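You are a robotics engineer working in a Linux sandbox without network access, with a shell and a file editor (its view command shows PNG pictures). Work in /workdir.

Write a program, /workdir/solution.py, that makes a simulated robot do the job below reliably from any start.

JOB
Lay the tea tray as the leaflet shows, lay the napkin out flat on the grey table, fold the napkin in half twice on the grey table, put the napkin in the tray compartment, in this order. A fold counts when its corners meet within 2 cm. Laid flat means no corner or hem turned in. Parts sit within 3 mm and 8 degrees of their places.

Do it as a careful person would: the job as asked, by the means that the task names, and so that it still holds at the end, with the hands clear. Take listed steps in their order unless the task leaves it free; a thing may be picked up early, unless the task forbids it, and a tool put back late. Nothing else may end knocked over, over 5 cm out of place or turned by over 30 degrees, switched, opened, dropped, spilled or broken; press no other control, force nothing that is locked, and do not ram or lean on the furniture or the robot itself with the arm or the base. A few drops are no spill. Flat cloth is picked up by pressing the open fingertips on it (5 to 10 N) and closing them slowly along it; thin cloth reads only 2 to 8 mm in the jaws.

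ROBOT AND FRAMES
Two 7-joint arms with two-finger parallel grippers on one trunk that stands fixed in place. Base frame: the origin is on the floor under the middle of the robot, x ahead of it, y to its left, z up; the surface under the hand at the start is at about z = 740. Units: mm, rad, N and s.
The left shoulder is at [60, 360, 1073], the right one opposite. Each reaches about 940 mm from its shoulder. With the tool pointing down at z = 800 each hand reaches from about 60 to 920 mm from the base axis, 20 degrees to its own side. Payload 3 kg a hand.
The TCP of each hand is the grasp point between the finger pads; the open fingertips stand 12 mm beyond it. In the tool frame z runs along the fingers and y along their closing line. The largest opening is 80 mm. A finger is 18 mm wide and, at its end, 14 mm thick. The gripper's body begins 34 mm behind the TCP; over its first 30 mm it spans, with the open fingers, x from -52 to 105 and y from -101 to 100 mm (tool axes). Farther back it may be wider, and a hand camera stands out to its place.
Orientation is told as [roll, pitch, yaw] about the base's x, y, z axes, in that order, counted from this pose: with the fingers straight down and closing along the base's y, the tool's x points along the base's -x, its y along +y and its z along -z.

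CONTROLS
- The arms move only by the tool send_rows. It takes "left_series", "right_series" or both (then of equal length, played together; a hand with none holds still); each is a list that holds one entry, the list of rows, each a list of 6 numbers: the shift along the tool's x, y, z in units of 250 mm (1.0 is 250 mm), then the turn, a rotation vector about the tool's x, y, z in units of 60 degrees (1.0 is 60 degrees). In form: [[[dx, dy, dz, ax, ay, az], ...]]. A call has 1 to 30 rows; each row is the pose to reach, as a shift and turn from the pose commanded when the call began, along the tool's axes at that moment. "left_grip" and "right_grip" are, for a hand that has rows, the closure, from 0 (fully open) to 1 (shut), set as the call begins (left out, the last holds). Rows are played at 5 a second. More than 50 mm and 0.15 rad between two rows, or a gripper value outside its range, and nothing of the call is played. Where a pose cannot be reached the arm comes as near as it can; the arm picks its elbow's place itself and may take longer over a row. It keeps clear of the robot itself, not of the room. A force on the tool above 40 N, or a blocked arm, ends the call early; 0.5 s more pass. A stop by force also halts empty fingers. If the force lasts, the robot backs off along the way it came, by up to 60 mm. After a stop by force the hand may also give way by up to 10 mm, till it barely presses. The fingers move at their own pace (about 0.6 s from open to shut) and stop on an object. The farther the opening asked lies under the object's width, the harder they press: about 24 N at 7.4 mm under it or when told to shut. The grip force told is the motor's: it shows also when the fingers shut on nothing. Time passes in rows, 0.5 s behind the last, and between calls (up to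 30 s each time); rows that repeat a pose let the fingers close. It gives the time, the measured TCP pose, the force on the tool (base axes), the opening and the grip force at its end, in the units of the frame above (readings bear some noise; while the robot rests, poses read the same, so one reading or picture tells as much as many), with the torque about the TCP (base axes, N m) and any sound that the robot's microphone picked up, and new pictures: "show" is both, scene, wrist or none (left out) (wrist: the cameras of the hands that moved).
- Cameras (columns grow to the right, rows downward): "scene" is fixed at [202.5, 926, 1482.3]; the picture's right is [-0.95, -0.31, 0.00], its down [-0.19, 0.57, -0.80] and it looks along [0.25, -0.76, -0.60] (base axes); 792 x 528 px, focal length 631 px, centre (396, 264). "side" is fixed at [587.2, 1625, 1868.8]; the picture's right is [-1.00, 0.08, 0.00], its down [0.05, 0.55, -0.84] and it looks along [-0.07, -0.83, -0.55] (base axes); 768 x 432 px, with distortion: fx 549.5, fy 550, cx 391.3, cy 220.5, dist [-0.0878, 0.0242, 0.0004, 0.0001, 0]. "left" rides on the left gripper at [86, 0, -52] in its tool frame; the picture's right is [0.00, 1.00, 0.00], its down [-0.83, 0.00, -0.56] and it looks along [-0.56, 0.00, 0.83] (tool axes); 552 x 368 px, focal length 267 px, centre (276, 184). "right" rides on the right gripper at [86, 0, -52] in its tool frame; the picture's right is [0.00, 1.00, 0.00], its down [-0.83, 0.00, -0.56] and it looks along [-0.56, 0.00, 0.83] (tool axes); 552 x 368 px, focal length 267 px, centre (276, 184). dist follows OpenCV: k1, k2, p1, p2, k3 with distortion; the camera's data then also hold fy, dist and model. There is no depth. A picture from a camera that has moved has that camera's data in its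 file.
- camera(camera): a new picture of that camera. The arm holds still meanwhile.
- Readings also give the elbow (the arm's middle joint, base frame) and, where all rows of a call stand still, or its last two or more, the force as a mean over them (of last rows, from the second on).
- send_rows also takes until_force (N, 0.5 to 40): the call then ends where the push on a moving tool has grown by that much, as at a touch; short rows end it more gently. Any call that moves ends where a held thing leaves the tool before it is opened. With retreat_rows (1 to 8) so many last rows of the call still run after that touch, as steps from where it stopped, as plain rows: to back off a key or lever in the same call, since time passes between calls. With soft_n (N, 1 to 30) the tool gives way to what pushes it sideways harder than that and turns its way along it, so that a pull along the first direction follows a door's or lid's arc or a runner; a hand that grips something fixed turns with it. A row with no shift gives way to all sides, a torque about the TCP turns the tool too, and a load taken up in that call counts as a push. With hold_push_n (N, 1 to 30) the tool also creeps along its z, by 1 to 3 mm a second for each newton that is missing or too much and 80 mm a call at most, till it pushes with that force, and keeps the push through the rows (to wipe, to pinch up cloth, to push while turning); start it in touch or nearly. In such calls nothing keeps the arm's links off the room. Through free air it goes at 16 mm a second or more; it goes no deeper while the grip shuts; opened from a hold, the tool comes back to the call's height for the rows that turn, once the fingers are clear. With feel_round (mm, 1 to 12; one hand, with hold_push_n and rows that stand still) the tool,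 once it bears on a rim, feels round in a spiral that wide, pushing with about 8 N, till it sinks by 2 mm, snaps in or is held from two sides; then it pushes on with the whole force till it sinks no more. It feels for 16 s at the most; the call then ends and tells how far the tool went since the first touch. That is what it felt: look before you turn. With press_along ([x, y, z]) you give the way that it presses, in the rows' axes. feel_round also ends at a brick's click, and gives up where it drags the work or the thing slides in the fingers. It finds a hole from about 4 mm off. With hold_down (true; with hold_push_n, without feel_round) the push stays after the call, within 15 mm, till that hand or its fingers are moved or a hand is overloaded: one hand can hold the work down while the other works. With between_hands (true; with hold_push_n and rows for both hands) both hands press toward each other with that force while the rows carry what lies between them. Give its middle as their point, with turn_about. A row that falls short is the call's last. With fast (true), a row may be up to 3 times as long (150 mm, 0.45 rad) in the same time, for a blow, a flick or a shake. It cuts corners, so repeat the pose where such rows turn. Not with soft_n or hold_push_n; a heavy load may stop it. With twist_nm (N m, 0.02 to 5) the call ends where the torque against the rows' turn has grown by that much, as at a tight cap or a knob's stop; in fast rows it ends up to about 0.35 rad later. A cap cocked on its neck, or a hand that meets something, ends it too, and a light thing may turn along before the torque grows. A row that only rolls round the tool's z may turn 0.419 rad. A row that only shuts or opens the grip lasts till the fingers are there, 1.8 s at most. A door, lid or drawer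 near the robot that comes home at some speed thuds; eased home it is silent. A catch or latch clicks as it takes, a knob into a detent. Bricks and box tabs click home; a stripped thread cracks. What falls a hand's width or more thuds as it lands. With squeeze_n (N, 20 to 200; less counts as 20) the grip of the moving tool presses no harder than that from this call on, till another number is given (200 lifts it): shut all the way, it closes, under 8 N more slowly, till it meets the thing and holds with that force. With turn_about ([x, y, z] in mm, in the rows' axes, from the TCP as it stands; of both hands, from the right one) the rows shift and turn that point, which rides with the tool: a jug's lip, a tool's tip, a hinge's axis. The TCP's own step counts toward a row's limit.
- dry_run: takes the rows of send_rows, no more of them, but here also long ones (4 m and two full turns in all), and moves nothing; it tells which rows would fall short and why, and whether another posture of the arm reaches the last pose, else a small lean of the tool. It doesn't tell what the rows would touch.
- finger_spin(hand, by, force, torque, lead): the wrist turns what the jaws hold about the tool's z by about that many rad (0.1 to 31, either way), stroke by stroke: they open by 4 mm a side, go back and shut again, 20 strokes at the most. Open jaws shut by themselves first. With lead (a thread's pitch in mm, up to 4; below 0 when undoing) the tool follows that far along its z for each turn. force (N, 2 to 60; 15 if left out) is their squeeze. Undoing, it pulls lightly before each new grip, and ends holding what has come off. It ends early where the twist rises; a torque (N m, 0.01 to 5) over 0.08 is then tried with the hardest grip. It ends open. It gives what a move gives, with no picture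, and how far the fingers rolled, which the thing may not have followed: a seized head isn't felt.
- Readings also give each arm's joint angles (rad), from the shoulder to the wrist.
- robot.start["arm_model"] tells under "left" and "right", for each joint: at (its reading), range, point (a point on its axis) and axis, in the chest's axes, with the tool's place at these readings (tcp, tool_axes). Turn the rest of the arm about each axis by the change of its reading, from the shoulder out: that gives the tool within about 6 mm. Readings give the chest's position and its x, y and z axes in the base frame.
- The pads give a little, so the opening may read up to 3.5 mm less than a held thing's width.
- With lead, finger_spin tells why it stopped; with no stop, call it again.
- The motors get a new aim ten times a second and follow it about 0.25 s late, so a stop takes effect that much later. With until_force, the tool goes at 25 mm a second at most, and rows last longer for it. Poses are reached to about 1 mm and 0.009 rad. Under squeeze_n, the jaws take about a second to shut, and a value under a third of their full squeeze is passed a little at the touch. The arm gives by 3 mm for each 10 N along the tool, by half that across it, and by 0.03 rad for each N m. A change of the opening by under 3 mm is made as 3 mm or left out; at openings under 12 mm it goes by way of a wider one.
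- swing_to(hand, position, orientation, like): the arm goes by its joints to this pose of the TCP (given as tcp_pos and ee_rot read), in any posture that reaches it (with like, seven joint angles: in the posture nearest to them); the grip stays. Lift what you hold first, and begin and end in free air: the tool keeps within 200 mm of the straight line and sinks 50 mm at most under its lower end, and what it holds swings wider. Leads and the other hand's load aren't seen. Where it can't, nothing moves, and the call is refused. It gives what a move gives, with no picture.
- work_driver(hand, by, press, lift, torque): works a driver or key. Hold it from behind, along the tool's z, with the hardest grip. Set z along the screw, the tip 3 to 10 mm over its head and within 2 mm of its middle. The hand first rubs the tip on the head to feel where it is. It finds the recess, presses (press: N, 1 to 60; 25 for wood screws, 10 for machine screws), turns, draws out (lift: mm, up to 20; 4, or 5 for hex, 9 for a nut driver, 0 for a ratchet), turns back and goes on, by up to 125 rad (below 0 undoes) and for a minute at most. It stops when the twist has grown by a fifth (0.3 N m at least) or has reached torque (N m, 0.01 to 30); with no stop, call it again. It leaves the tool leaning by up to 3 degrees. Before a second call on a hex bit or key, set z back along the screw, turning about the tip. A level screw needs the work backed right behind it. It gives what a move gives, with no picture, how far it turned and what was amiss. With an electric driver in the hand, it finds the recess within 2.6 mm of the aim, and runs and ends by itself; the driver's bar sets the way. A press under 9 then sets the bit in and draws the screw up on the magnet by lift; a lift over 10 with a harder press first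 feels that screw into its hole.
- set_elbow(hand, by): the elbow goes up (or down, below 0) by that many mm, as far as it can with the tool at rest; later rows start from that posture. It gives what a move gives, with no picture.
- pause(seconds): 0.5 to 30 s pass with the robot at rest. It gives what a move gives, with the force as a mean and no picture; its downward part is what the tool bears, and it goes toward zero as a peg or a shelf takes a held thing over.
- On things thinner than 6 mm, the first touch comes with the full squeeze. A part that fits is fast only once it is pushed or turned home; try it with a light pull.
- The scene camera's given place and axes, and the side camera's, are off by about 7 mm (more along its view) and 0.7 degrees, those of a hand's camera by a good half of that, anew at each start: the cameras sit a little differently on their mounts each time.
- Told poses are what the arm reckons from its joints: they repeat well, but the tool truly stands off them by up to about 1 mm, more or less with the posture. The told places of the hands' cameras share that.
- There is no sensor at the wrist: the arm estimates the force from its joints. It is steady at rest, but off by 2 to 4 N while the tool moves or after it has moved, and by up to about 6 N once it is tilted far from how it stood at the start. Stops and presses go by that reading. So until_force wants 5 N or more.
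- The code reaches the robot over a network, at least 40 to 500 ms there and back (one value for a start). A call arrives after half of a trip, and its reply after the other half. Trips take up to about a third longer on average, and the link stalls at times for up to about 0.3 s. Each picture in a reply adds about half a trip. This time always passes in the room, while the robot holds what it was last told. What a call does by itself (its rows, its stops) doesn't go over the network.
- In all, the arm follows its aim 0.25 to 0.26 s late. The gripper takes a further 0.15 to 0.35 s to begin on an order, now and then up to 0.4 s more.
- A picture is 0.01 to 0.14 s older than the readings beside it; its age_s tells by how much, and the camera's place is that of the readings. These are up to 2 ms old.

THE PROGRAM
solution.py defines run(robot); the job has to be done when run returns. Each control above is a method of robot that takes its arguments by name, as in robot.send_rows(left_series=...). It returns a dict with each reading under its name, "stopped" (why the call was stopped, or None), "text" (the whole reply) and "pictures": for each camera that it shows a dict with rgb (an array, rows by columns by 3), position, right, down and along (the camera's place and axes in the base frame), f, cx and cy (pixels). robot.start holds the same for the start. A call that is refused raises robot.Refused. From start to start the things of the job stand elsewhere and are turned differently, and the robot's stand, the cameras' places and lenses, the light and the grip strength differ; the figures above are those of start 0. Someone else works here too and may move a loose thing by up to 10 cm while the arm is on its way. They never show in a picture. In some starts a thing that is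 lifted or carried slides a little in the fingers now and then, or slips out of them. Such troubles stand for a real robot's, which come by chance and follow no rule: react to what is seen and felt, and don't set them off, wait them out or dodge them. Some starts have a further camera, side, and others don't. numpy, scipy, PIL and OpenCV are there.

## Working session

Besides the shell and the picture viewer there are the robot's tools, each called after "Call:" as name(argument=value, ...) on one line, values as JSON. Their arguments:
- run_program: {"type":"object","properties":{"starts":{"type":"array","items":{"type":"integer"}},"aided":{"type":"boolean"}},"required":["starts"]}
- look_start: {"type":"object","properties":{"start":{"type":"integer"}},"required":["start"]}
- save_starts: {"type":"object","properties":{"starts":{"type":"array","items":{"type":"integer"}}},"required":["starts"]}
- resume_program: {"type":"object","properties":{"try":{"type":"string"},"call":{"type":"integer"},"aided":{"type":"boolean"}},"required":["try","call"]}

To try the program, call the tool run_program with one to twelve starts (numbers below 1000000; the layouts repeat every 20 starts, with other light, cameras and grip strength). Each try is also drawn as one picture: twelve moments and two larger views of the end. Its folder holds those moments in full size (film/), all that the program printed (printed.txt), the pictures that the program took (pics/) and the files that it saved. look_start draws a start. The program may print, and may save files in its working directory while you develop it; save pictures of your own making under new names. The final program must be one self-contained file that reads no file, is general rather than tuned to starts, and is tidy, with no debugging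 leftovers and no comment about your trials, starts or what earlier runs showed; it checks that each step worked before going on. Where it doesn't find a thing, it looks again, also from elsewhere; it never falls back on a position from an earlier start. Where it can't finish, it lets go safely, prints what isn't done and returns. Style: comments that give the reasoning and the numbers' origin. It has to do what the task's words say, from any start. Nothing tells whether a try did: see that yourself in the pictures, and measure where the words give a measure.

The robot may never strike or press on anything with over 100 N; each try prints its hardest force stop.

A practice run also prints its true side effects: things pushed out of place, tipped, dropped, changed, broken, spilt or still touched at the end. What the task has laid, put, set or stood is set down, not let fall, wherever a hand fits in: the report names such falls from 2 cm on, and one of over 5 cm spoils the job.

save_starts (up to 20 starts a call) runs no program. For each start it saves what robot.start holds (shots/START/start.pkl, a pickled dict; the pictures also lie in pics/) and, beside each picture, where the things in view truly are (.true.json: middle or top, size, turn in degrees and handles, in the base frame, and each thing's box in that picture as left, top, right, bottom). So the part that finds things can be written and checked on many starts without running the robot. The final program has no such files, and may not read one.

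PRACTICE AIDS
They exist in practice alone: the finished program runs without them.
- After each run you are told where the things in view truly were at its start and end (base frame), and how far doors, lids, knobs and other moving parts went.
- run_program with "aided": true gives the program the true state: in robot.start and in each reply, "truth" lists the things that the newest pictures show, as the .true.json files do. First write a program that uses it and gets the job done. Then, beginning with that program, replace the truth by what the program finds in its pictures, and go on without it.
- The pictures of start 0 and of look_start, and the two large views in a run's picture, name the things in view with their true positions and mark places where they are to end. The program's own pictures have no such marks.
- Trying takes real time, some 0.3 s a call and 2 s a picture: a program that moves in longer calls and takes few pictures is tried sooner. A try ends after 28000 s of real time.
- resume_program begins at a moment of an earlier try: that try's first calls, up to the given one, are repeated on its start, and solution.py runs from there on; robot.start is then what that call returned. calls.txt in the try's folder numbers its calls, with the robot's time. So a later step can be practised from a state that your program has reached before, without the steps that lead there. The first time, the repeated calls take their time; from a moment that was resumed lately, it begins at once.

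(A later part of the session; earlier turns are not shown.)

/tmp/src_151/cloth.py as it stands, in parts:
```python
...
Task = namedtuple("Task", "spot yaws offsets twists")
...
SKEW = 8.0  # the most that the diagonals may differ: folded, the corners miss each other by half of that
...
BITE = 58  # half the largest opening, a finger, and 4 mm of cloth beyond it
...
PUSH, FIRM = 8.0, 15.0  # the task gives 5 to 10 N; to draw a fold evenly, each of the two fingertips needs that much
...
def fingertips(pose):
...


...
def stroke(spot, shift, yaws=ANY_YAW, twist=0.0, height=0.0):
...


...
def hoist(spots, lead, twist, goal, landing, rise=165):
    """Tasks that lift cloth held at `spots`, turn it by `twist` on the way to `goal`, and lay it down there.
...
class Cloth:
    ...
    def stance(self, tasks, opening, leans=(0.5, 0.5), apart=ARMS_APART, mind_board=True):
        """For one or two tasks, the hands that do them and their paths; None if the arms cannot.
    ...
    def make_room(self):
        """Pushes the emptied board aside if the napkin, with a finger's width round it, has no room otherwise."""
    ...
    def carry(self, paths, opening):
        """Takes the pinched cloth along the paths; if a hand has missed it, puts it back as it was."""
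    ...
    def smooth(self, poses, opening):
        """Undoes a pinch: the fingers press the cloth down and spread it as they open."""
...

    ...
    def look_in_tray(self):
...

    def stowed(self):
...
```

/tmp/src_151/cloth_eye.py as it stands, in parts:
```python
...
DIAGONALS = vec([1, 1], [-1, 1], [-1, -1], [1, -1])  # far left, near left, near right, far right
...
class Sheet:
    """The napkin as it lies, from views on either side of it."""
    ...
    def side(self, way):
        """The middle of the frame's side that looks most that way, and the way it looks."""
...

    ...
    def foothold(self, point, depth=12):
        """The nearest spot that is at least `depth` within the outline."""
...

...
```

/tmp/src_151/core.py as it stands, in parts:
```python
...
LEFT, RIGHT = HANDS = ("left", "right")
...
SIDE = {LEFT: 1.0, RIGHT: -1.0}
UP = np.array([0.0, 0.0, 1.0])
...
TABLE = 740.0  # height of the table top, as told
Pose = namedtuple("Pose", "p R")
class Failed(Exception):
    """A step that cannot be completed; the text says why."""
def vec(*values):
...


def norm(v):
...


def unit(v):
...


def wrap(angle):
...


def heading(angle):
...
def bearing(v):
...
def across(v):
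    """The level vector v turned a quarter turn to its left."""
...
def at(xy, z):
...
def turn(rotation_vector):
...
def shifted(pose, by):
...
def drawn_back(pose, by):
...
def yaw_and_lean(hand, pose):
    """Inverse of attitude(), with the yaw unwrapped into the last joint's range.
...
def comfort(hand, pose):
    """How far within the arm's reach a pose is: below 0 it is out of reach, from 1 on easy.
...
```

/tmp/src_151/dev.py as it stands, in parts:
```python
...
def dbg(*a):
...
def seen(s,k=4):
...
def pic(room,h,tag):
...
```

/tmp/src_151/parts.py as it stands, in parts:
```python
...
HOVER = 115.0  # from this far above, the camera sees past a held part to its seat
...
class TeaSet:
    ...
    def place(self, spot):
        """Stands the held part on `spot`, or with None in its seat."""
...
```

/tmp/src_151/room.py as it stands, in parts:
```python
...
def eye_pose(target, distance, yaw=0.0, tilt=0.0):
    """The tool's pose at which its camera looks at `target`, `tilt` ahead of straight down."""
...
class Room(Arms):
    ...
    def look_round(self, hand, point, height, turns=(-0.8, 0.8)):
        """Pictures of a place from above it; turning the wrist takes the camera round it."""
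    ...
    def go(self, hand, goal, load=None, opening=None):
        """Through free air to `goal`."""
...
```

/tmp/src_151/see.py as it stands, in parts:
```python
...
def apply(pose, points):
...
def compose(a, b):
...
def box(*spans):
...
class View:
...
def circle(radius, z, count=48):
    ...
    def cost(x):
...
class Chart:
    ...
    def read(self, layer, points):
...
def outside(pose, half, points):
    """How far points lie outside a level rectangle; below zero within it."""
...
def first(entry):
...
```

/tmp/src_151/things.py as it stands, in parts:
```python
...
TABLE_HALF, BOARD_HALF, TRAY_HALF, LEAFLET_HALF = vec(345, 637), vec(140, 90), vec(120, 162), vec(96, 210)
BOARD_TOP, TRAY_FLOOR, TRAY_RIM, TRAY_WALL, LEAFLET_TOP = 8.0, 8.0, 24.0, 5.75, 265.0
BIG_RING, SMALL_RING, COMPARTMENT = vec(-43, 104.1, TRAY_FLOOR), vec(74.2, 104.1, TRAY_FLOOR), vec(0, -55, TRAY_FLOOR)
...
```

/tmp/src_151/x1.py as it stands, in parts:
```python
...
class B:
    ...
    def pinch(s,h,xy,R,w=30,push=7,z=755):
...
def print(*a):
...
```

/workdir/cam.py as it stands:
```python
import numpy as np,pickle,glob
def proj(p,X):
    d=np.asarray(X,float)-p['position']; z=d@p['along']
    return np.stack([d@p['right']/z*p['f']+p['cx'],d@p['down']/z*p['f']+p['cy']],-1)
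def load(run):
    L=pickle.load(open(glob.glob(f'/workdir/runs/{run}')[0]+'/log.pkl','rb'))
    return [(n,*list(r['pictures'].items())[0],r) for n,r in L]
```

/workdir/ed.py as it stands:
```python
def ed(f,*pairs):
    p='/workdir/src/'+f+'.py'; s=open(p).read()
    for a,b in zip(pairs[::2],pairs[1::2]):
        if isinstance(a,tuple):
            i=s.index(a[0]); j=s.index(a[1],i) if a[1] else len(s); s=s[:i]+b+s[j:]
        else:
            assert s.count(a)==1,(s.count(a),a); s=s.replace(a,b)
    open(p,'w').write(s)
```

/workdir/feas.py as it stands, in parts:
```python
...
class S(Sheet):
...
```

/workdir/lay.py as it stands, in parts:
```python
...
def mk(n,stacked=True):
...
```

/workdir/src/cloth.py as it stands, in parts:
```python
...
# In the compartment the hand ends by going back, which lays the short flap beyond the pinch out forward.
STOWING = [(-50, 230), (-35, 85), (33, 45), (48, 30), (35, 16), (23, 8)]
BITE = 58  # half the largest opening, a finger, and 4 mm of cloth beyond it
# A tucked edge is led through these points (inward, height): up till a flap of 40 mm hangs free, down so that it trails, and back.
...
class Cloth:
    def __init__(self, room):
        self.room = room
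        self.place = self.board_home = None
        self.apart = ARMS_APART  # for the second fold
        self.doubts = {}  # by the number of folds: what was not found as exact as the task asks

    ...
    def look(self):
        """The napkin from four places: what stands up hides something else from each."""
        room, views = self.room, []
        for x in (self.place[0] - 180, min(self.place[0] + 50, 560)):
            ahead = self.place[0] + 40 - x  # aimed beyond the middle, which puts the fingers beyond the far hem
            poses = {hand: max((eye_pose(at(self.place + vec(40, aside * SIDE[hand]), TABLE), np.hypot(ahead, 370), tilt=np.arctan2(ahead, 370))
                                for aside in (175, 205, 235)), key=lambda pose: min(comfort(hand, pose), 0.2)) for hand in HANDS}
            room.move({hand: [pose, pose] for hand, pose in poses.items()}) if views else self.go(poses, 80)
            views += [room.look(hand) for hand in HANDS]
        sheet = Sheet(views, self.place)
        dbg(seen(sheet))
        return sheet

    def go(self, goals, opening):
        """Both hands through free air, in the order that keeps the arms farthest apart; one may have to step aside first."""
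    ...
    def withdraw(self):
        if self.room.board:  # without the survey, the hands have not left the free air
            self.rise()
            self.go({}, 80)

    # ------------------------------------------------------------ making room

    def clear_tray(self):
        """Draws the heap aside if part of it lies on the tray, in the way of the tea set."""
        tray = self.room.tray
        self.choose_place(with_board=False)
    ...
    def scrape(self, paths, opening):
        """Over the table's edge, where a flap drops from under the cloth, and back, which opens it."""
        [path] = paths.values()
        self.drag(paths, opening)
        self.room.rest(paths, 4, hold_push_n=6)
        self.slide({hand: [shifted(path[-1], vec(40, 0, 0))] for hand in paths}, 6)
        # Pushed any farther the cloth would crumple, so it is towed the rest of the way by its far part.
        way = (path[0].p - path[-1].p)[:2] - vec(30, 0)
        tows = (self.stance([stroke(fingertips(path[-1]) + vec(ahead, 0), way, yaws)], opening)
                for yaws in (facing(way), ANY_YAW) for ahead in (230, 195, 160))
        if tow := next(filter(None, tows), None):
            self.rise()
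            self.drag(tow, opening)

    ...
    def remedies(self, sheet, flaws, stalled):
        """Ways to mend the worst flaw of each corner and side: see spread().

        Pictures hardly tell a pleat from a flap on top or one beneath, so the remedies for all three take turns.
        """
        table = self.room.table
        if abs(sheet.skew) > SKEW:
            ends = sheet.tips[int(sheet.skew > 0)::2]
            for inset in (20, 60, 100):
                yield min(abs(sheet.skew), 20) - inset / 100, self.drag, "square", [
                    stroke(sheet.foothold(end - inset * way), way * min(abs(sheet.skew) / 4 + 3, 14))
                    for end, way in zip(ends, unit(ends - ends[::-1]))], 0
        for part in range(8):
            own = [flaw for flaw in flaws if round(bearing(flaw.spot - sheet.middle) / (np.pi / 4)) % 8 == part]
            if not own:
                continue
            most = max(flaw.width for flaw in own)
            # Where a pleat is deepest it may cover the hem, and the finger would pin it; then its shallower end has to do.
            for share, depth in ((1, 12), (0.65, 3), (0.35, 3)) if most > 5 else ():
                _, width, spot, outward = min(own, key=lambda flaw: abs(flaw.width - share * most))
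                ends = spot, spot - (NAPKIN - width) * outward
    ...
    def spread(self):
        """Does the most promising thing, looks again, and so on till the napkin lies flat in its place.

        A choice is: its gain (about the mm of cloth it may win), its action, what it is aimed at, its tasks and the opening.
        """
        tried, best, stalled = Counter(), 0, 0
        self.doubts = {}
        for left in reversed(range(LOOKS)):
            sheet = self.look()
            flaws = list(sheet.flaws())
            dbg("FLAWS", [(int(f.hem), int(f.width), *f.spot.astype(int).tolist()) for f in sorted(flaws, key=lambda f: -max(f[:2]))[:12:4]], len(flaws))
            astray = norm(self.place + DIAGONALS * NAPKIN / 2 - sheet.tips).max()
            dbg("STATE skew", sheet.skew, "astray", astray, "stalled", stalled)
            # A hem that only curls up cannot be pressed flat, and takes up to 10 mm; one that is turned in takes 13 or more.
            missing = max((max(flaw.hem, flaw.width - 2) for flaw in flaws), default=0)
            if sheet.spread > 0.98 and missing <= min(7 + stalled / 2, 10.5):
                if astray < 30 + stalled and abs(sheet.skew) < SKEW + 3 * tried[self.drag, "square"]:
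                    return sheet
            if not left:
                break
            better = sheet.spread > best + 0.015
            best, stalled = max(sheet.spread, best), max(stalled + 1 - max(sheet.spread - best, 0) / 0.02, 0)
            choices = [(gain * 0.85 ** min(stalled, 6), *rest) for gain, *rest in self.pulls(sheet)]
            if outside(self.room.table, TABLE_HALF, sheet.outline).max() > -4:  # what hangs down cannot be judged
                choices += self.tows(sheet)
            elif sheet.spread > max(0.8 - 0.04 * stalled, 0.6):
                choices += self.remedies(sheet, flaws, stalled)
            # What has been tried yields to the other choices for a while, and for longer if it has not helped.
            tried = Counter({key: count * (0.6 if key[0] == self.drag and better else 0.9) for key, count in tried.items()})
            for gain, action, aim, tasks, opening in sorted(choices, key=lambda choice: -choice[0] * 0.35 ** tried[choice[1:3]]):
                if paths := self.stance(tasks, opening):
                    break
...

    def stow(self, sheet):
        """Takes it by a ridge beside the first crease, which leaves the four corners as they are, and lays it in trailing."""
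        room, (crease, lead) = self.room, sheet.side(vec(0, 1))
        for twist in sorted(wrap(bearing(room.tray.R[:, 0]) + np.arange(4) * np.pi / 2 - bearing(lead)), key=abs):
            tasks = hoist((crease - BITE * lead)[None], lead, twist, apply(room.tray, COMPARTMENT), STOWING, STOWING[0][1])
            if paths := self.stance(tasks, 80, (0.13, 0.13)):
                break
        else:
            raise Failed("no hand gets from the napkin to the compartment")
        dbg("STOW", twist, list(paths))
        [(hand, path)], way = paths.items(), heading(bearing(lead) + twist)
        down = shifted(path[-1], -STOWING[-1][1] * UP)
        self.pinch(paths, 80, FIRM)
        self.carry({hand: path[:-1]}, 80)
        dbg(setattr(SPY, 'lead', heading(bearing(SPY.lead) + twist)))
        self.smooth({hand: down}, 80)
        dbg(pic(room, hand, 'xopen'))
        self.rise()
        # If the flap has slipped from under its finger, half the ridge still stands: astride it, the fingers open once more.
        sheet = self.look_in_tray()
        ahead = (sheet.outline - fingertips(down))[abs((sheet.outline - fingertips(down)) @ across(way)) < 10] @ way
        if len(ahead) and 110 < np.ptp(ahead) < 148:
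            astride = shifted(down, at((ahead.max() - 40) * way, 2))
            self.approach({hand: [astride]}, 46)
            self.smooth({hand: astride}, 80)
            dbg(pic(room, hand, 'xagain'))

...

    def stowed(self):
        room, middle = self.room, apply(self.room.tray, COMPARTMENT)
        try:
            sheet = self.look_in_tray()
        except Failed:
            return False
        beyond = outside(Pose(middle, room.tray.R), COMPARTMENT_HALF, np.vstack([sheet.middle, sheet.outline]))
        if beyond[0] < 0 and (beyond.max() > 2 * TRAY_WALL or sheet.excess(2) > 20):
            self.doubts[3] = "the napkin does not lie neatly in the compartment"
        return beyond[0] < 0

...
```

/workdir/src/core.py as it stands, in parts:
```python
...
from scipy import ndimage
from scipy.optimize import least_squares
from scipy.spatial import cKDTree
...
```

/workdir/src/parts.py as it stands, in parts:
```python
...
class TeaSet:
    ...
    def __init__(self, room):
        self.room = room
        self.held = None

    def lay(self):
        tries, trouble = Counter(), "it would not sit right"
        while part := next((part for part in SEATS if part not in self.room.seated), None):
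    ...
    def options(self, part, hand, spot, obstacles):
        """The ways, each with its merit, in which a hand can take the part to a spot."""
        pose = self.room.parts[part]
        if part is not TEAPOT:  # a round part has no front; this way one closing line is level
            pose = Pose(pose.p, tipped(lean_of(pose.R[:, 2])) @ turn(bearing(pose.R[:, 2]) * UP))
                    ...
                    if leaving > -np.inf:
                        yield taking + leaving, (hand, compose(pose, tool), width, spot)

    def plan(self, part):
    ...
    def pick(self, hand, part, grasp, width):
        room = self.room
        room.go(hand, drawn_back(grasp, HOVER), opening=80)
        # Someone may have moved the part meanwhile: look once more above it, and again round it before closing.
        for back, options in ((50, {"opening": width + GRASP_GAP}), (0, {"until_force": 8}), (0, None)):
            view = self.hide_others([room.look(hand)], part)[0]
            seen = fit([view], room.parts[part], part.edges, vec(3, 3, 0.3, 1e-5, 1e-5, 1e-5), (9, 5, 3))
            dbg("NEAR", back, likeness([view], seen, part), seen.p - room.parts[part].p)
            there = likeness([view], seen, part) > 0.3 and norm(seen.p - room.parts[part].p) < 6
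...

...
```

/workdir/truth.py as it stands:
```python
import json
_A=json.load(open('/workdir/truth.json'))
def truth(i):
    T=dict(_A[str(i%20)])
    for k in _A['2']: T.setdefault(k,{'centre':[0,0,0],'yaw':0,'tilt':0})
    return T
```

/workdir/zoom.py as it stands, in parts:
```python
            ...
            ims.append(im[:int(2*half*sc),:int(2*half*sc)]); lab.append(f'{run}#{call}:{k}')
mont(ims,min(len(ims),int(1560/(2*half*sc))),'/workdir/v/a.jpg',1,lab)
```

```bash
cd /workdir && sed -n 175,289p src/room.py; for s in 87 86 72 73 80 81 75; do grep -E '^(NAP|DO )' runs/151_start$s/out.txt | grep -B1 -A1 '^DO scrape' | grep NAP | python3 -c "
import sys
print($s,[sorted(c[0] for c in eval(l[4:].split(']]')[0]+']]'))[2:] for l in sys.stdin])"; done; cat /tmp/f10.py; cat /tmp/common.py /tmp/e12.py; cat x.sh
```

```text
        self.find_parts(views)

    def find_napkin(self, views):
        """Points that the napkin may fill: those that every view shows yellow. Crumpled, it is about 60 mm high."""
        on_table = self.on_table(self.chart.points, 0)
        self.napkin = np.vstack([
            at(self.chart.points[::3, ::3][grown(on_table & (self.chart.share(views, "yellow", z) > 0.9), -2)[::3, ::3]], z)
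            for z in TABLE + vec(5, 25, 45, 60)])

    def worth_a_look(self, points):
        return np.all([self.on_table(points)] + [norm(points - place[:2]) > 35 for place in self.false_leads], 0)

    def find_parts(self, views):
        """Confirms the parts that are still in their places, then searches what is left of the pictures for the others."""
        lost = []
        for part in (TEAPOT, CUP, LID, SAUCER, INFUSER):  # the most distinct first
            pose = self.parts.get(part)
            near = [view for view in views if pose and view.shows(apply(pose, part.points)).mean() > 0.6]
            if pose and (part in self.seated or not near or max(
                    likeness([view], fit([view], pose, part.edges, LEVEL, (4, 2)), part) for view in near) > 0.45):
                continue
            lost.append(part)
            self.parts.pop(part, None)
        for view, (part, pose) in itertools.product(views, self.parts.items()):
            part.hide(view, pose)
        for part in lost:
            score, pose = find_part(views, part, self.chart, self.worth_a_look(self.chart.points), self.ground)
            dbg("FOUND", part.name, score, off(part, pose))
            if score > 0.45:
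                self.parts[part] = pose
                for view in views:
                    part.hide(view, pose)

    # ------------------------------------------------------------ what is where

    def seat(self, part):
        """The part's place as the leaflet shows it. The teapot's handle (its x) points to the small ring."""
        support, offset = SEATS[part]
        return compose(self.tray if support is None else self.parts[support], Pose(offset, np.eye(3)))

    def sits(self, part, mm, degrees):
        """Whether the part is within these limits of its seat."""
        error = compose(inverse(self.seat(part)), self.parts[part])
        shift, twist = apply(error, part.middle) - part.middle, abs(bearing(error.R[:, 0])) * (part is TEAPOT)
        return max(norm(shift[:2]), abs(shift[2])) < mm and max(tilt_of(error), twist) < np.radians(degrees)

    def ground(self, points):
        return (TABLE + BOARD_TOP * (outside(self.board, BOARD_HALF, points) < 0)
                + TRAY_FLOOR * (outside(self.tray, TRAY_HALF, points) < 0))

    def leaflet_points(self):
        face = grid(LEAFLET_HALF + vec(0, 15), 16)
        return apply(self.leaflet, at(face, np.minimum(1.55 * (face[:, 0] + LEAFLET_HALF[0]), LEAFLET_TOP)))  # it leans back 33 degrees

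    def obstacles(self, *but):
        """Points of the wall at the table's right end and of all that stands on the table, but for the things named."""
        rims = [np.linspace(*ends, 70) for half in (TRAY_HALF, TRAY_HALF - TRAY_WALL) for _, _, ends in sides(half)]
        rims.append(grid((TRAY_HALF[0], TRAY_WALL / 2), 5) + vec(0, DIVIDER_Y, 0))
        wall = box(np.arange(-345, 345, 25), [-TABLE_HALF[1]], np.arange(0, 700, 25))
        return np.vstack([apply(self.tray, at(np.vstack(rims), TRAY_RIM)), apply(self.table, wall), self.leaflet_points(),
                          *([] if "napkin" in but else [self.napkin]),
                          *(apply(pose, part.points) for part, pose in self.parts.items() if part not in but)])

    # ------------------------------------------------------------ moving

    def route(self, hand, goal, load):
        """Waypoints to `goal`: the straight line, or else the least rise and detour that keep clear and within reach.

        load: points of what the hand holds, in the tool frame.
        """
        start, obstacles, routes = self.pose(hand), self.obstacles(), []
        nearest = cKDTree(obstacles)

        def room_at(pose):
            room = min(clearance(pose, 80, obstacles), arm_gap({hand: pose, OTHER[hand]: self.pose(OTHER[hand])}, 80) / 2)
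            if load is not None:
                room = min(room, nearest.query(apply(pose, load[::5]), distance_upper_bound=50)[0].min())
            return min(room / 15, 1 + 3 * comfort(hand, pose), 1)

        enough = min(room_at(start), room_at(goal)) - 0.1
        for rise, outward in itertools.product((None, 0, 40, 80, 130), (0, 70)):
            level = max(start.p[2], goal.p[2]) + (rise or 0)
            ends = [start, goal] if rise is None else [Pose(at(pose.p, level), pose.R) for pose in (start, goal)]
            middle = between(hand, *ends, [0.5])[0]
            points = [ends[0], shifted(middle, outward * unit(at(middle.p - SHOULDER[hand], 0))), ends[1], goal]
            room = min(room_at(pose) for a, b in zip([start] + points, points)
                       for pose in between(hand, a, b, np.linspace(0, 1, rows_needed(hand, a, b, 25) + 1)[1:]))
            if room >= enough:
                return points
            routes.append((room, points))
        dbg("NO CLEAR ROUTE", enough, [r[0] for r in routes])
        return best_of(routes)

    def go(self, hand, goal, load=None, opening=None):
        """Through free air to `goal`."""
        def raised(pose):
            return Pose(at(pose.p, max(pose.p[2], TABLE + 150)), pose.R)  # above the lidded teapot

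        # Straight lines wind the arm up little by little, till its elbow is at the wall or a joint at its
        # limit. So long ways with an empty hand go by the joints, and end in the plain posture.
        far = load is None and (norm((goal.p - self.pose(hand).p)[:2]) > 120 or norm(goal.p - self.pose(hand).p) > 170)
        for by_joints, outward in ((far, 0), (True, 0), (True, 120)):
            if by_joints:
                # Close under its shoulder the arm can jam at the ends of its wrist joints; outward it comes free.
                start = shifted(raised(self.pose(hand)), outward * unit(at(self.pose(hand).p - SHOULDER[hand], 0)))
                if norm(start.p - self.pose(hand).p) > 5:
                    self.move({hand: start}, opening=opening)
                self.swing(hand, raised(goal))
            if rows_needed(hand, self.pose(hand), goal, 3) == 1 and (opening or 0) < self.width(hand) + 3:
                return
            if self.move({hand: self.route(hand, goal, load)}, step=47 if load is None else 35, opening=opening):
                return
            if "left the tool" in (self.reading["stopped"] or ""):
                raise Failed("it slipped out of the fingers")
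        raise Failed(f"the {hand} hand does not get to its goal")
87 [[604, 608], [585, 597]]
86 [[665, 676], [627, 674]]
72 [[662, 675], [627, 656]]
73 [[618, 623], [603, 623]]
80 [[682, 693], [649, 670]]
81 [[688, 742], [659, 713], [640, 716], [641, 707]]
75 [[715, 720], [693, 711]]
exec(open('/workdir/feas.py').read().split('def one')[0])
class Stop(Exception): pass
def one(L):
    room,c,m,T=mk(L)
    if m<20: c.push_board=lambda g: setattr(room,'board',Pose(g,room.board.R)); c.make_room()
    def stop(p,*a): c.p=p; raise Stop
    c.approach=stop
    try: c.stow(S(vec(max(c.place[0]-20,440)-39,c.place[1]-np.clip(c.place[1],-50,50))+DIAGONALS*82))
    except Stop: [(h,p)]=c.p.items(); return '%d%s%.1f'%(L,h[0],norm(yaw_and_lean(h,p[0])[1]))
    except Failed: return '%dFAIL'%L
with Pool(2) as P: print(*P.map(one,range(20)))
def held_state(robot):
    room,c=setup(robot,True)
    ends=vec(*(fingertips(room.pose(h)) for h in HANDS)); lead=SPY.lead=across(unit(ends[0]-ends[1]))
    return room,c,ends,lead
def side_pic(room,tag,cam='left'):
    SPY.tag=tag; room.robot.camera(camera=cam); SPY.tag=''
def stow_paths(c,spot,lead,landing,opening):
    room=c.room
    for twist in sorted(wrap(bearing(room.tray.R[:, 0]) + vec(0, np.pi) - bearing(lead)), key=abs):
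        if paths := c.stance(hoist(spot[None], lead, twist, apply(room.tray, COMPARTMENT), landing, landing[0][1]), opening):
            return paths,heading(bearing(lead)+twist)
def final(c):
    room=c.room; c.rise(); m=apply(room.tray, COMPARTMENT); room.go(RIGHT,above(RIGHT,m,200,yaw_and_lean(RIGHT,room.pose(RIGHT))[0]),opening=80); dbg(pic(room,RIGHT,'end'))
def finish_fold(room,c,lead,length=40):
    P={h:room.pose(h) for h in HANDS}
    room.rest(HANDS,2,opening=30)
    room.move({h:[shifted(P[h],at(a*length*lead,z-15)) for a,z in ((0.6,11),(0.85,4),(1,-1),(1,-1))] for h in HANDS},step=5); dbg(pic(room,RIGHT,'swept'))
    c.rise(); dbg(pic(room,RIGHT,'folded')); SPY.last=vec(*SPY.truth['napkin']['own_corners'])
def pinch_stow(c,spot,lead,bite,opening):
    room=c.room; e=81-bite
    paths,way=stow_paths(c,spot,lead,[(-135,250),(-135,125),(-60,85),(e+10,45),(e+25,30),(e+12,16),(e,8)],opening)
    [(h,path)]=paths.items()
    c.pinch(paths,opening,FIRM); dbg(shut(room,paths,spot,SPY.lead))
    c.carry({h:path[:-2]},opening); SPY.lead=heading(bearing(SPY.lead)+bearing(way)-bearing(lead))
    room.move({h:path[-2:]},step=6); dbg(pic(room,h,'down'))
    c.smooth({h:shifted(path[-1],-8*UP)},opening); dbg(pic(room,h,'open'))
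    final(c)
def knock(room,c,lead,two,ks=(0,6,12,18)):
    s=c.look(); side=across(lead); C=SPY.last[:,:2]
    hem=(C@side).min()-6; b=s.outline@side; a=s.outline@lead
    spine=a[abs(b-hem+8)<6].max(initial=a.max()-20)+2; tail=(C@lead).min()
    dbg('hem',hem,spine,tail)
    p=lambda a,b:a*lead+b*side
    paths=c.stance([stroke(p(spine+9+8,hem-8),-8*lead,facing(lead))]*two+[stroke(p(tail-9-8,hem),8*lead,facing(lead))],0,(0.5,0))
    c.approach(paths,0); *stop,push=paths
    room.move({push:shifted(paths[push][0],-3*UP)},step=1); room.rest([push],3); f=room.force(push)[2]; z=room.pose(push).p[2]; dbg('touch',z,f)
    room.shift([push],max(f-1,0)*0.3*UP); room.rest([push],3); dbg('touch',room.pose(push).p[2],room.force(push)[2])
    for h in stop: room.move({h:paths[h][-1]},step=2)
    for k in ks:
        room.move({push:Pose(at(paths[push][-1].p[:2]+k*lead,room.pose(push).p[2]),paths[push][0].R)},step=2); dbg(pic(room,push,'push'),[pic(room,h,'stop')[:0] for h in stop])
    room.move({push:shifted(room.pose(push),at(-20*lead,2))},step=4); dbg(pic(room,push,'off'))
    c.rise(); dbg(pic(room,push,'end'))
def corners(): return vec(*SPY.truth['napkin']['own_corners'])[:,:2]
def knock1(room,c,way,inward,beyond=8,inset=4):
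    C=corners(); p=lambda a,b:a*way+b*inward
    a0,a1=(C@way).min(),(C@way).max(); b=(C@inward).max()+inset
    paths=c.stance([stroke(p(a0-17,b),(a1-a0+8+beyond)*way,facing(way))],0,(0,0)); [(h,path)]=paths.items()
    c.approach(paths,0)
    room.move({h:shifted(path[0],-3*UP)},step=1); room.rest([h],3); f=room.force(h)[2]
    room.shift([h],(f-5)*0.3*UP)
    room.move({h:Pose(at(path[-1].p,room.pose(h).p[2]),path[0].R)},step=2); dbg(h,f,pic(room,h,'push'))
    room.move({h:[shifted(room.pose(h),at(-15*way,2)),shifted(room.pose(h),at(-15*way,70))]},step=8); dbg(pic(room,h,'off'))
def op(room,c,depth):
    s=c.look(); f=s.frame; mid=f.mean(0); tip=max(f,key=lambda p:p@DIAGONALS[3]); diag=unit(tip-mid); E=unit(np.roll(f,-1,0)-f); lead=E[E[:,1].argmax()]
    goal=vec(470,70,TABLE); tw=np.pi/2-bearing(lead); e=(f@lead).max()-mid@lead-depth
    [t]=hoist((mid+e*lead)[None],lead,tw,goal,[(e-30,165),(e-30,70),(e+5,45),(e+12,30),(e+4,16),(e,8)],165)
    paths=c.stance([t],80,(0.13,0.13)); [h]=paths; dbg('PIC op',depth)
    c.pinch(paths,80,FIRM); c.carry({h:paths[h][:-1]},80); SPY.lead=vec(-1,0)
    c.smooth({h:shifted(paths[h][-1],-8*UP)},80); dbg(pic(room,h,'xopen'))
    c.slide({h:[shifted(room.pose(h),vec(0,15,0))]},5); dbg(pic(room,h,'xslid'))
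    room.move({h:[shifted(room.pose(h),z*UP) for z in (1,2,3,4,6,15,30)]}); dbg(pic(room,h,'xup')); c.rise()
    s=c.look(); spot=vec(s.middle[0],s.outline[abs(s.outline[:,0]-s.middle[0])<5,1].max()-8)
    paths=c.stance([stroke(spot,vec(0,45),facing(vec(0,1)))],50); c.drag(paths,50); dbg(pic(room,max(paths),'xdrag')); c.rise()
def run(robot):
    room,c,ends,lead=held_state(robot)
    room.rest(HANDS,3,opening=60); c.rise()
    for k in (80,68): op(room,c,k)
    c.look()
#!/bin/bash
# usage: x.sh < experiment ; builds solution.py from all modules + helpers + experiment + harness
cd /workdir; cat src/xl.py - > /tmp/exp.py; ./build.sh /tmp/exp.py
echo 0 > /workdir/v/variant; chmod 666 /workdir/v/variant
```

```bash
cd /workdir && cat > /tmp/p2.py <<'EOF'
from ed import ed
ed('core','from scipy.optimize import','from scipy.interpolate import CubicHermiteSpline\nfrom scipy.optimize import')
ed('cloth',
'''        room, views = self.room, []
        for x in (self.place[0] - 180, min(self.place[0] + 50, 560)):
            ahead = self.place[0] + 40 - x  # aimed beyond the middle, which puts the fingers beyond the far hem
            poses = {hand: max((eye_pose(at(self.place + vec(40, aside * SIDE[hand]), TABLE), np.hypot(ahead, 370), tilt=np.arctan2(ahead, 370))
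                                for aside in (175, 205, 235)), key=lambda pose: min(comfort(hand, pose), 0.2)) for hand in HANDS}
''','''        room, views, front = self.room, [], self.room.table.p[0] - TABLE_HALF[0]
        for x in (min(self.place[0] - 180, front + 70), min(self.place[0] + 50, 560)):
            tilt = np.arctan2(self.place[0] + 45 - x, 370)  # aimed beyond the middle, which puts the fingers beyond the far hem
            if not views:  # the picture reaches 0.6 rad below its middle, and has to take in the table's front edge
                tilt = min(tilt, 0.6 - np.arctan2(x - front + 15, 370))
            aim = vec(x + 370 * np.tan(tilt), self.place[1], TABLE)
            poses = {hand: max((eye_pose(aim + vec(0, aside * SIDE[hand], 0), 370 / np.cos(tilt), tilt=tilt)
                                for aside in (175, 205, 235)), key=lambda pose: min(comfort(hand, pose), 0.2)) for hand in HANDS}
''',
'''        sheet = Sheet(views, self.place)
        dbg(seen(sheet))
        return sheet
''','''        self.sheet = Sheet(views, self.place)
        dbg(seen(self.sheet))
        return self.sheet
''',
'self.place = self.board_home = None','self.place = self.sheet = self.board_home = None',
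'''        way = (path[0].p - path[-1].p)[:2] - vec(30, 0)
        tows = (self.stance([stroke(fingertips(path[-1]) + vec(ahead, 0), way, yaws)], opening)
                for yaws in (facing(way), ANY_YAW) for ahead in (230, 195, 160))
''','''        way = (path[0].p - path[-1].p)[:2]
        spots = [self.sheet.foothold(fingertips(path[0]) + vec(ahead, 0), 45) - way for ahead in (230, 190, 150)]
        tows = (self.stance([stroke(spot, way - vec(10, 0), yaws)], opening) for yaws in (facing(way), ANY_YAW) for spot in spots)
''',
'sheet.outline).max() > -4:','sheet.outline).max() > -12:',
'''            for inset in (20, 60, 100):
                yield min(abs(sheet.skew), 20) - inset / 100, self.drag, "square", [
                    stroke(sheet.foothold(end - inset * way), way * min(abs(sheet.skew) / 4 + 3, 14))
                    for end, way in zip(ends, unit(ends - ends[::-1]))], 0
''','''            for insets in ((20, 20), (60, 60), (100, 100), (190, 40), (40, 190)):
                yield min(abs(sheet.skew), 20) - sum(insets) / 200, self.drag, "square", [
                    stroke(sheet.foothold(end - inset * way), way * min(abs(sheet.skew) / 4 + 3, 14))
                    for end, way, inset in zip(ends, unit(ends - ends[::-1]), insets)], 0
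''',
'abs(sheet.skew) < SKEW + 3 * tried[self.drag, "square"]:','abs(sheet.skew) < SKEW + 3 * tried[self.drag, "square"] + 2 * flat:',
'''                    return sheet
            if not left:''','''                    return sheet
                flat += 1
            if not left:''',
'tried, best, stalled = Counter(), 0, 0','tried, best, stalled, flat = Counter(), 0, 0, 0',
('    def stow(self, sheet):','    def stowed(self):'),'''    def tows_to_tray(self, sheet):
        """Tasks that draw the folded napkin by a closed side round the tea set and over the rim, each with its cost."""
        room, goal, shares = self.room, apply(self.room.tray, COMPARTMENT)[:2], np.linspace(0, 1, 25)
        obstacles = room.obstacles("napkin")
        tall = cKDTree(obstacles[obstacles[:, 2] > TABLE + TRAY_RIM + 1, :2])
        ways = heading(bearing(room.tray.R[:, 0]) + np.arange(4) * np.pi / 2)
        for (crease, lead), way, out, into in itertools.product(map(sheet.side, CLOSED_SIDES), ways, *[(250, 400, 600, 850, 1150)] * 2):
            spot = crease - BITE * lead
            curve = CubicHermiteSpline((0, 1), (spot, goal + SETTLING[0][0] * way), (out * lead, into * way))
            points, ahead = curve(shares), unit(curve(shares, 1))
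            twists, steps = np.unwrap(bearing(ahead)) - bearing(ahead[0]), norm(np.diff(points, axis=0))
            cloth = points[:, None] + TOWED @ np.stack([ahead, across(ahead)], 1)
            raised = np.maximum.accumulate(outside(room.tray, TRAY_HALF, cloth).min(1) < 35)
            sharpest = np.max(abs(np.diff(twists)) / steps)
            # In a sharper turn than half its breadth allows, the inner side would be pushed backward.
            if sharpest < 1 / 55 and tall.query(cloth)[0].min() > 8 and outside(room.table, TABLE_HALF, points).max() < 30:
                offsets = [0 * UP, *at(points - spot, np.where(raised, OVER_RIM, 20)),
                           *(at(goal + by * way - spot, TRAY_FLOOR + height) for by, height in SETTLING)]
                yield steps.sum() / 200 + 200 * sharpest + np.ptp(twists), Task(
                    spot, facing(across(lead)), vec(*offsets), np.pad(twists, (1, len(SETTLING)), "edge"))

    def lifts_to_tray(self, sheet):
        """Tasks that carry it, hanging by the first crease, over the tea set; those that turn it least come first."""
        tray, (crease, lead) = self.room.tray, sheet.side(CLOSED_SIDES[0])
        for twist in sorted(wrap(bearing(tray.R[:, 0]) + np.arange(4) * np.pi / 2 - bearing(lead)), key=abs):
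            yield from hoist((crease - BITE * lead)[None], lead, twist, apply(tray, COMPARTMENT), LOWERING + SETTLING, LOWERING[0][1])

    def stow(self, sheet):
        """Its plies keep their places as long as its tail trails, so it is lifted clear only where it cannot be drawn."""
        room, tows = self.room, [task for _, task in sorted(self.tows_to_tray(sheet), key=first)]
        for task in [*tows[:12], *self.lifts_to_tray(sheet)]:
            if paths := self.stance([task], 80, (0.13, 0.13)):
                break
        else:
            raise Failed("no hand gets from the napkin to the compartment")
        dbg("STOW", task.twists[-1], list(paths), len(tows), len(task.offsets), task.spot)
        [(hand, path)] = paths.items()
        self.pinch(paths, 80, FIRM)
        self.carry({hand: path[:-1]}, 80)
        dbg(setattr(SPY, 'lead', heading(bearing(SPY.lead) + task.twists[-1])))
        dbg(pic(room, hand, 'xdown'))
        self.smooth({hand: shifted(path[-1], -SETTLING[-1][1] * UP)}, 80)
        dbg(pic(room, hand, 'xopen'))

''',
'''        try:
            sheet = self.look_in_tray()
        except Failed:
            return False
''','''        try:
            self.go({}, 80)
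            sheet = Sheet(room.look_round(RIGHT, middle, 250), middle[:2], middle[2])
        except Failed:
            return False
        dbg(seen(sheet, 2), 'SIZE', sheet.size)
''',
'''STOWING = [(-50, 230), (-35, 85), (33, 45), (48, 30), (35, 16), (23, 8)]
''','''LOWERING, SETTLING = [(-50, 230), (-35, 85), (33, 45)], [(48, 30), (35, 16), (23, 8)]
CLOSED_SIDES = vec((0, 1), (-1, 0))  # the ways in which the first and the second crease look once it is folded
TOWED = box(np.linspace(-70, 25, 5), np.linspace(-82, 82, 9))  # where the drawn napkin is: ahead of the hand and beside it
OVER_RIM = 52.0  # the flap ahead of the pinch then clears the rim, while the tail, 65 mm long, still trails
''')
ed('parts',
'''        self.held = None

    def lay''','''        self.held = None
        self.balked = []  # hands, each with a grasp that it did not get to

    def lay''',
'''                        yield taking + leaving, (hand, compose(pose, tool), width, spot)
''','''                        grasp = compose(pose, tool)
                        balks = sum(norm(grasp.p - tried.p) < 50 for balker, tried in self.balked if balker == hand)
                        yield taking + leaving - 20 * balks, (hand, grasp, width, spot)
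''',
'''        room.go(hand, drawn_back(grasp, HOVER), opening=80)
''','''        try:
            room.go(hand, drawn_back(grasp, HOVER), opening=80)
        except Failed:
            self.balked.append((hand, grasp))
            raise
''')
EOF
python3 /tmp/p2.py; cat feas.py | head -24; grep -h 'PLAN cup' runs/1[24][247]_start{18,38,58}/out.txt 2>/dev/null | cut -c1-150; grep -E 'PLAN|FAILED' runs/151_start78/out.txt | head -14 | cut -c1-110
cat > /tmp/f11.py <<'EOF'
exec(open('/workdir/feas.py').read().split('def one')[0])
import time
class Stop(Exception): pass
def one(L):
    room,c,m,T=mk(L)
    if m<20: c.push_board=lambda g: setattr(room,'board',Pose(g,room.board.R)); c.make_room()
    def stop(p,*a): c.p=p; raise Stop
    c.approach=stop; t=time.time()
    s=S(vec(max(c.place[0]-20,440)-20,c.place[1]-np.clip(c.place[1],-50,50))+DIAGONALS*82)
    im=np.full((260,360,3),255,np.uint8); U=lambda p:np.round(np.stack([(400-p[...,1])*.33,(950-p[...,0])*.33],-1)).astype(np.int32)
    for u in U(room.obstacles('napkin')): cv2.circle(im,tuple(u),0,(90,90,90),-1)
    cv2.polylines(im,[U(s.tips)],True,(0,200,255)); y=U(room.table.p-[345,0,0])[1]; cv2.line(im,(0,y),(360,y),(200,200,200))
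    try: c.stow(s)
    except Stop:
        [(h,p)]=c.p.items(); cv2.polylines(im,[U(vec(*(q.p for q in p)))],False,(0,0,255) if len(p)>20 else (255,0,0))
        r='%d%s%.1f n%d %s %.0fs'%(L,h[0],norm(yaw_and_lean(h,p[0])[1]),len(list(c.tows_to_tray(s))),'tow' if len(p)>20 else 'LIFT',time.time()-t)
    except Failed: r='%dFAIL'%L
    cv2.putText(im,r,(2,12),0,.45,(0,0,0)); return r,im
with Pool(2) as P: R=P.map(one,range(20))
print(*[r for r,_ in R],sep='; '); cv2.imwrite('/workdir/v/a.jpg',np.vstack([np.hstack([im for _,im in R[k:k+5]]) for k in range(0,20,5)]))
EOF
time python3 /tmp/f11.py
```

```text
exec(open('/workdir/lay.py').read())
from multiprocessing import Pool
class S(Sheet):
    def __init__(s,tips):
        s.tips=s.frame=tips; s.middle=tips.mean(0); s.handles=[Corner(t,None,1) for t in tips]
    excess=lambda s,k:0
    fold_line=Sheet.mirror_line
    def within(s,line):
        e=unit(np.roll(s.tips,-1,0)-s.tips); return line[np.min([(line-t)@across(k) for t,k in zip(s.tips,e)],0)>11]
def one(L):
    room,c,m,T=mk(L)
    if m<20:
        c.push_board=lambda g: setattr(room,'board',Pose(g,room.board.R)); c.make_room()
    o='L%d %s'%(L,c.place); s=S(c.place+DIAGONALS*160)
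    msgs=[]; globals()['dbg']=lambda *a: msgs.append(a)
    class Stop(Exception): pass
    def stop(p,*a): c.p=p; raise Stop
    c.approach=stop
    def tr(f,*a):
        try: f(*a)
        except Stop: return ' '+' '.join(str(np.round(x,2)) if isinstance(x,float) else str(x) for x in msgs[-1]).replace('np.float64','')
        except Failed: return ' FAIL'
    o+=tr(c.first_fold,s)
    l,r=(fingertips(c.p[h][-4]) for h in HANDS); u=unit(l-r); n=across(u); mid=(l+r)/2-66*n
PLAN teapot ('left', array([390., -46., 740.])) 9.93 (np.float64(0.01757967994260945), array([ 0., -0.]), np.f
FAILED it is not where the fingers came to take it
PLAN teapot ('left', array([390., -46., 740.])) 9.92 (np.float64(0.04984697155056694), array([ 0., -0.]), np.f
PLAN teapot ('right', None) 8.27 (np.float64(1.404221007447585), array([0., 0.]), np.float64(0.140617719774927
PLAN infuser ('left', array([390., -46., 740.])) 9.98 (np.float64(-0.5884752425540682), array([-0., -0.]), np.
PLAN infuser ('right', None) 9.73 (np.float64(1.624338695361471), array([-0., -0.]), np.float64(0.078836294029
PLAN lid ('left', array([390., -46., 740.])) 9.99 (np.float64(-0.8981476103438413), array([ 0., -0.]), np.floa
PLAN lid ('right', None) 9.99 (np.float64(1.6002112746578372), array([ 0., -0.]), np.float64(0.056567255710509
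PLAN saucer ('left', array([390., -46., 740.])) 9.89 (np.float64(-0.7591366122707958), array([ 0.1, -0.1]), np
PLAN saucer ('right', None) 8 (np.float64(1.5870628044890385), array([-0., -0.]), np.float64(0.041690098062977
PLAN cup ('right', array([390., -46., 740.])) 6.98 (np.float64(3.4711262918017636), array([-0.6, -0.2]), np.fl
FAILED the right hand does not get to its goal
PLAN cup ('right', array([390., -46., 740.])) 7 (np.float64(3.282935421692433), array([-0.6, -0.3]), np.float6
FAILED the right hand does not get to its goal
0r0.0 n14 tow 1s; 1r0.0 n12 LIFT 1s; 2r0.0 n0 LIFT 0s; 3r0.0 n11 LIFT 2s; 4r0.0 n15 LIFT 1s; 5r0.0 n6 LIFT 1s; 6r0.0 n3 LIFT 1s; 7r0.0 n1 LIFT 0s; 8r0.0 n3 LIFT 1s; 9r0.0 n7 LIFT 1s; 10r0.0 n16 LIFT 2s; 11r0.0 n0 LIFT 0s; 12r0.0 n25 tow 1s; 13r0.0 n1 LIFT 0s; 14r0.0 n23 LIFT 2s; 15r0.0 n0 LIFT 0s; 16r0.0 n7 LIFT 1s; 17r0.0 n15 LIFT 2s; 18r0.0 n8 LIFT 2s; 19r0.0 n10 LIFT 2s
real	0m50.573s
user	1m20.467s
sys	0m16.631s
```

View /workdir/v/a.jpg

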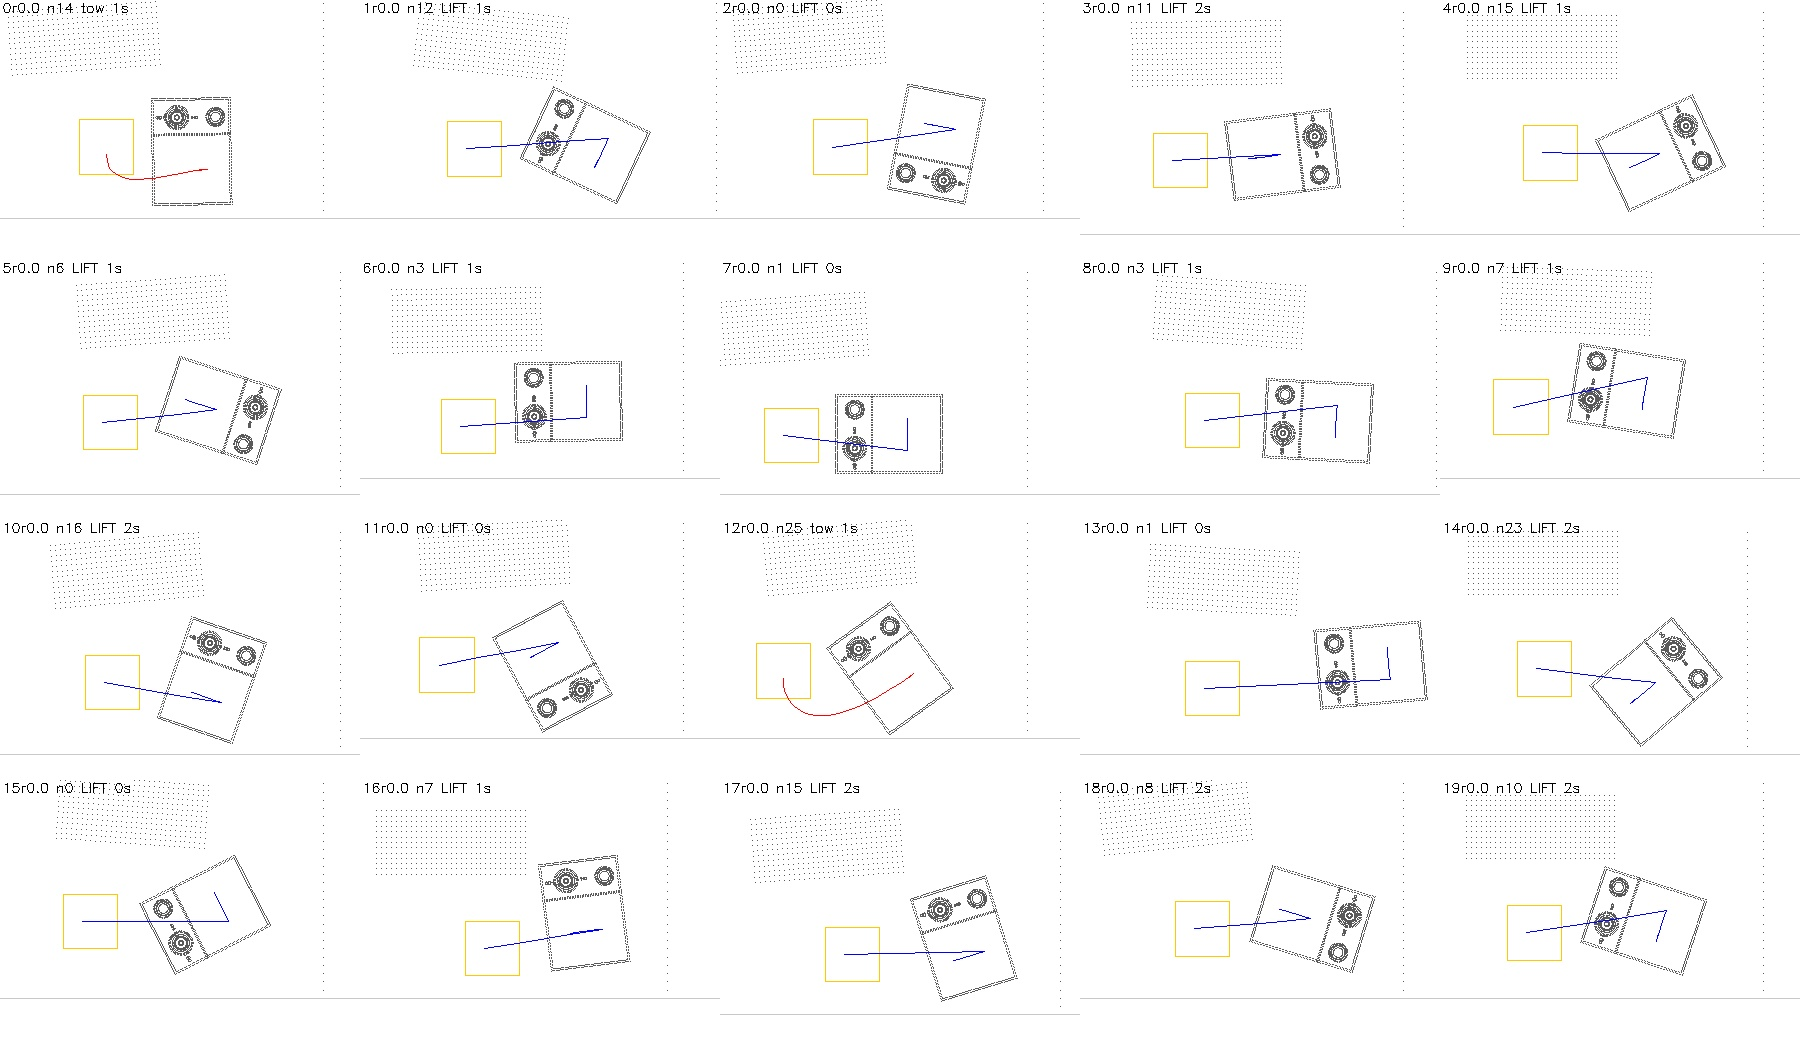

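```bash
cd /workdir && cat > /tmp/h1.py <<'EOF'
exec(open('/workdir/lib.py').read())
for n in (86,72,73,80,81,75):
    L=pickle.load(open(f'/workdir/runs/151_start{n}/log.pkl','rb'))
    for tag in ('lift','hang','xopen'):
        r=[r for a,r in L if a.endswith(tag)][-1]; h=list(r['pictures'])[0]; st=r['state']
        c=vec(*[t for t in r['truth'] if t['name']=='napkin'][0]['own_corners'])-vec(*st[h+'_tcp_pos'])+12*UP
        c=c@turn(st[h+'_ee_rot'][2]*UP); c[:,:2]*=-np.sign(c[:,1].mean()) if tag!='hang' else sg; sg=-np.sign((( vec(*[t for t in r['truth'] if t['name']=='napkin'][0]['own_corners'])-vec(*st[h+'_tcp_pos']))@turn(st[h+'_ee_rot'][2]*UP))[:,1].mean())
        print(n,tag,'w',st[h+'_width'],c.round().astype(int).T.tolist())
EOF
python3 /tmp/h1.py; python3 - <<'EOF'
import re
for n in (86,73,81,75):
    o=open(f'/workdir/runs/151_start{n}/out.txt').read().split('STOW')[1].split('\n')
    print('151_%d:'%n+','.join(o[i-1].split()[0][1:] for i,l in enumerate(o) if l.startswith('PIC') and 'again' not in l),end=' ',file=open('/tmp/args','a' if n!=86 else 'w'))
EOF
python3 shown.py 6 0.58 $(cat /tmp/args)
```

```text
86 lift w 7.4 [[79, 80, 70, 64], [-58, -57, -64, -65], [-23, -22, -21, -23]]
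86 hang w 7.4 [[68, 71, 61, 51], [9, -9, -11, 5], [-79, -71, -75, -91]]
86 xopen w 79.4 [[88, 89, 70, 70], [-79, -77, -97, -75], [-2, 1, 10, -3]]
72 lift w 3.9 [[79, 74, 71, 62], [-63, -60, -67, -74], [-24, -18, -18, -23]]
72 hang w 3.9 [[74, 69, 68, 52], [-14, -25, -26, -11], [-75, -64, -68, -89]]
72 xopen w 79.8 [[57, 49, 44, 40], [-99, -102, -111, -103], [0, 6, 10, -1]]
73 lift w 6.7 [[77, 78, 72, 66], [-73, -64, -71, -80], [-22, -20, -15, -22]]
73 hang w 6.7 [[70, 56, 43, 54], [-7, -30, -61, 5], [-85, -73, -66, -106]]
73 xopen w 79.4 [[80, 79, 14, 65], [-90, -74, -120, -112], [-1, 4, 5, 1]]
80 lift w 7.5 [[81, 81, 81, 73], [-62, -61, -65, -66], [-20, -19, -18, -24]]
80 hang w 7.5 [[77, 74, 77, 66], [-8, -20, -22, 6], [-75, -67, -67, -90]]
80 xopen w 79.8 [[81, 80, 78, 72], [-62, -68, -76, -71], [0, 2, 4, -2]]
81 lift w 12.2 [[77, 67, 75, 80], [-65, -70, -71, -63], [-18, -24, -22, -20]]
81 hang w 11.8 [[69, 58, 68, 69], [-34, -16, -23, -32], [-70, -96, -86, -70]]
81 xopen w 80.0 [[63, 65, 80, 85], [-87, -71, -68, -48], [13, -2, 0, 4]]
75 lift w 7.4 [[79, 79, 74, 69], [-62, -58, -64, -66], [-20, -17, -10, -21]]
75 hang w 7.4 [[78, 77, 74, 64], [2, -12, -25, 3], [-73, -67, -64, -85]]
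75 xopen w 79.7 [[82, 80, 70, 68], [-68, -67, -81, -76], [-2, 4, 10, -2]]
```

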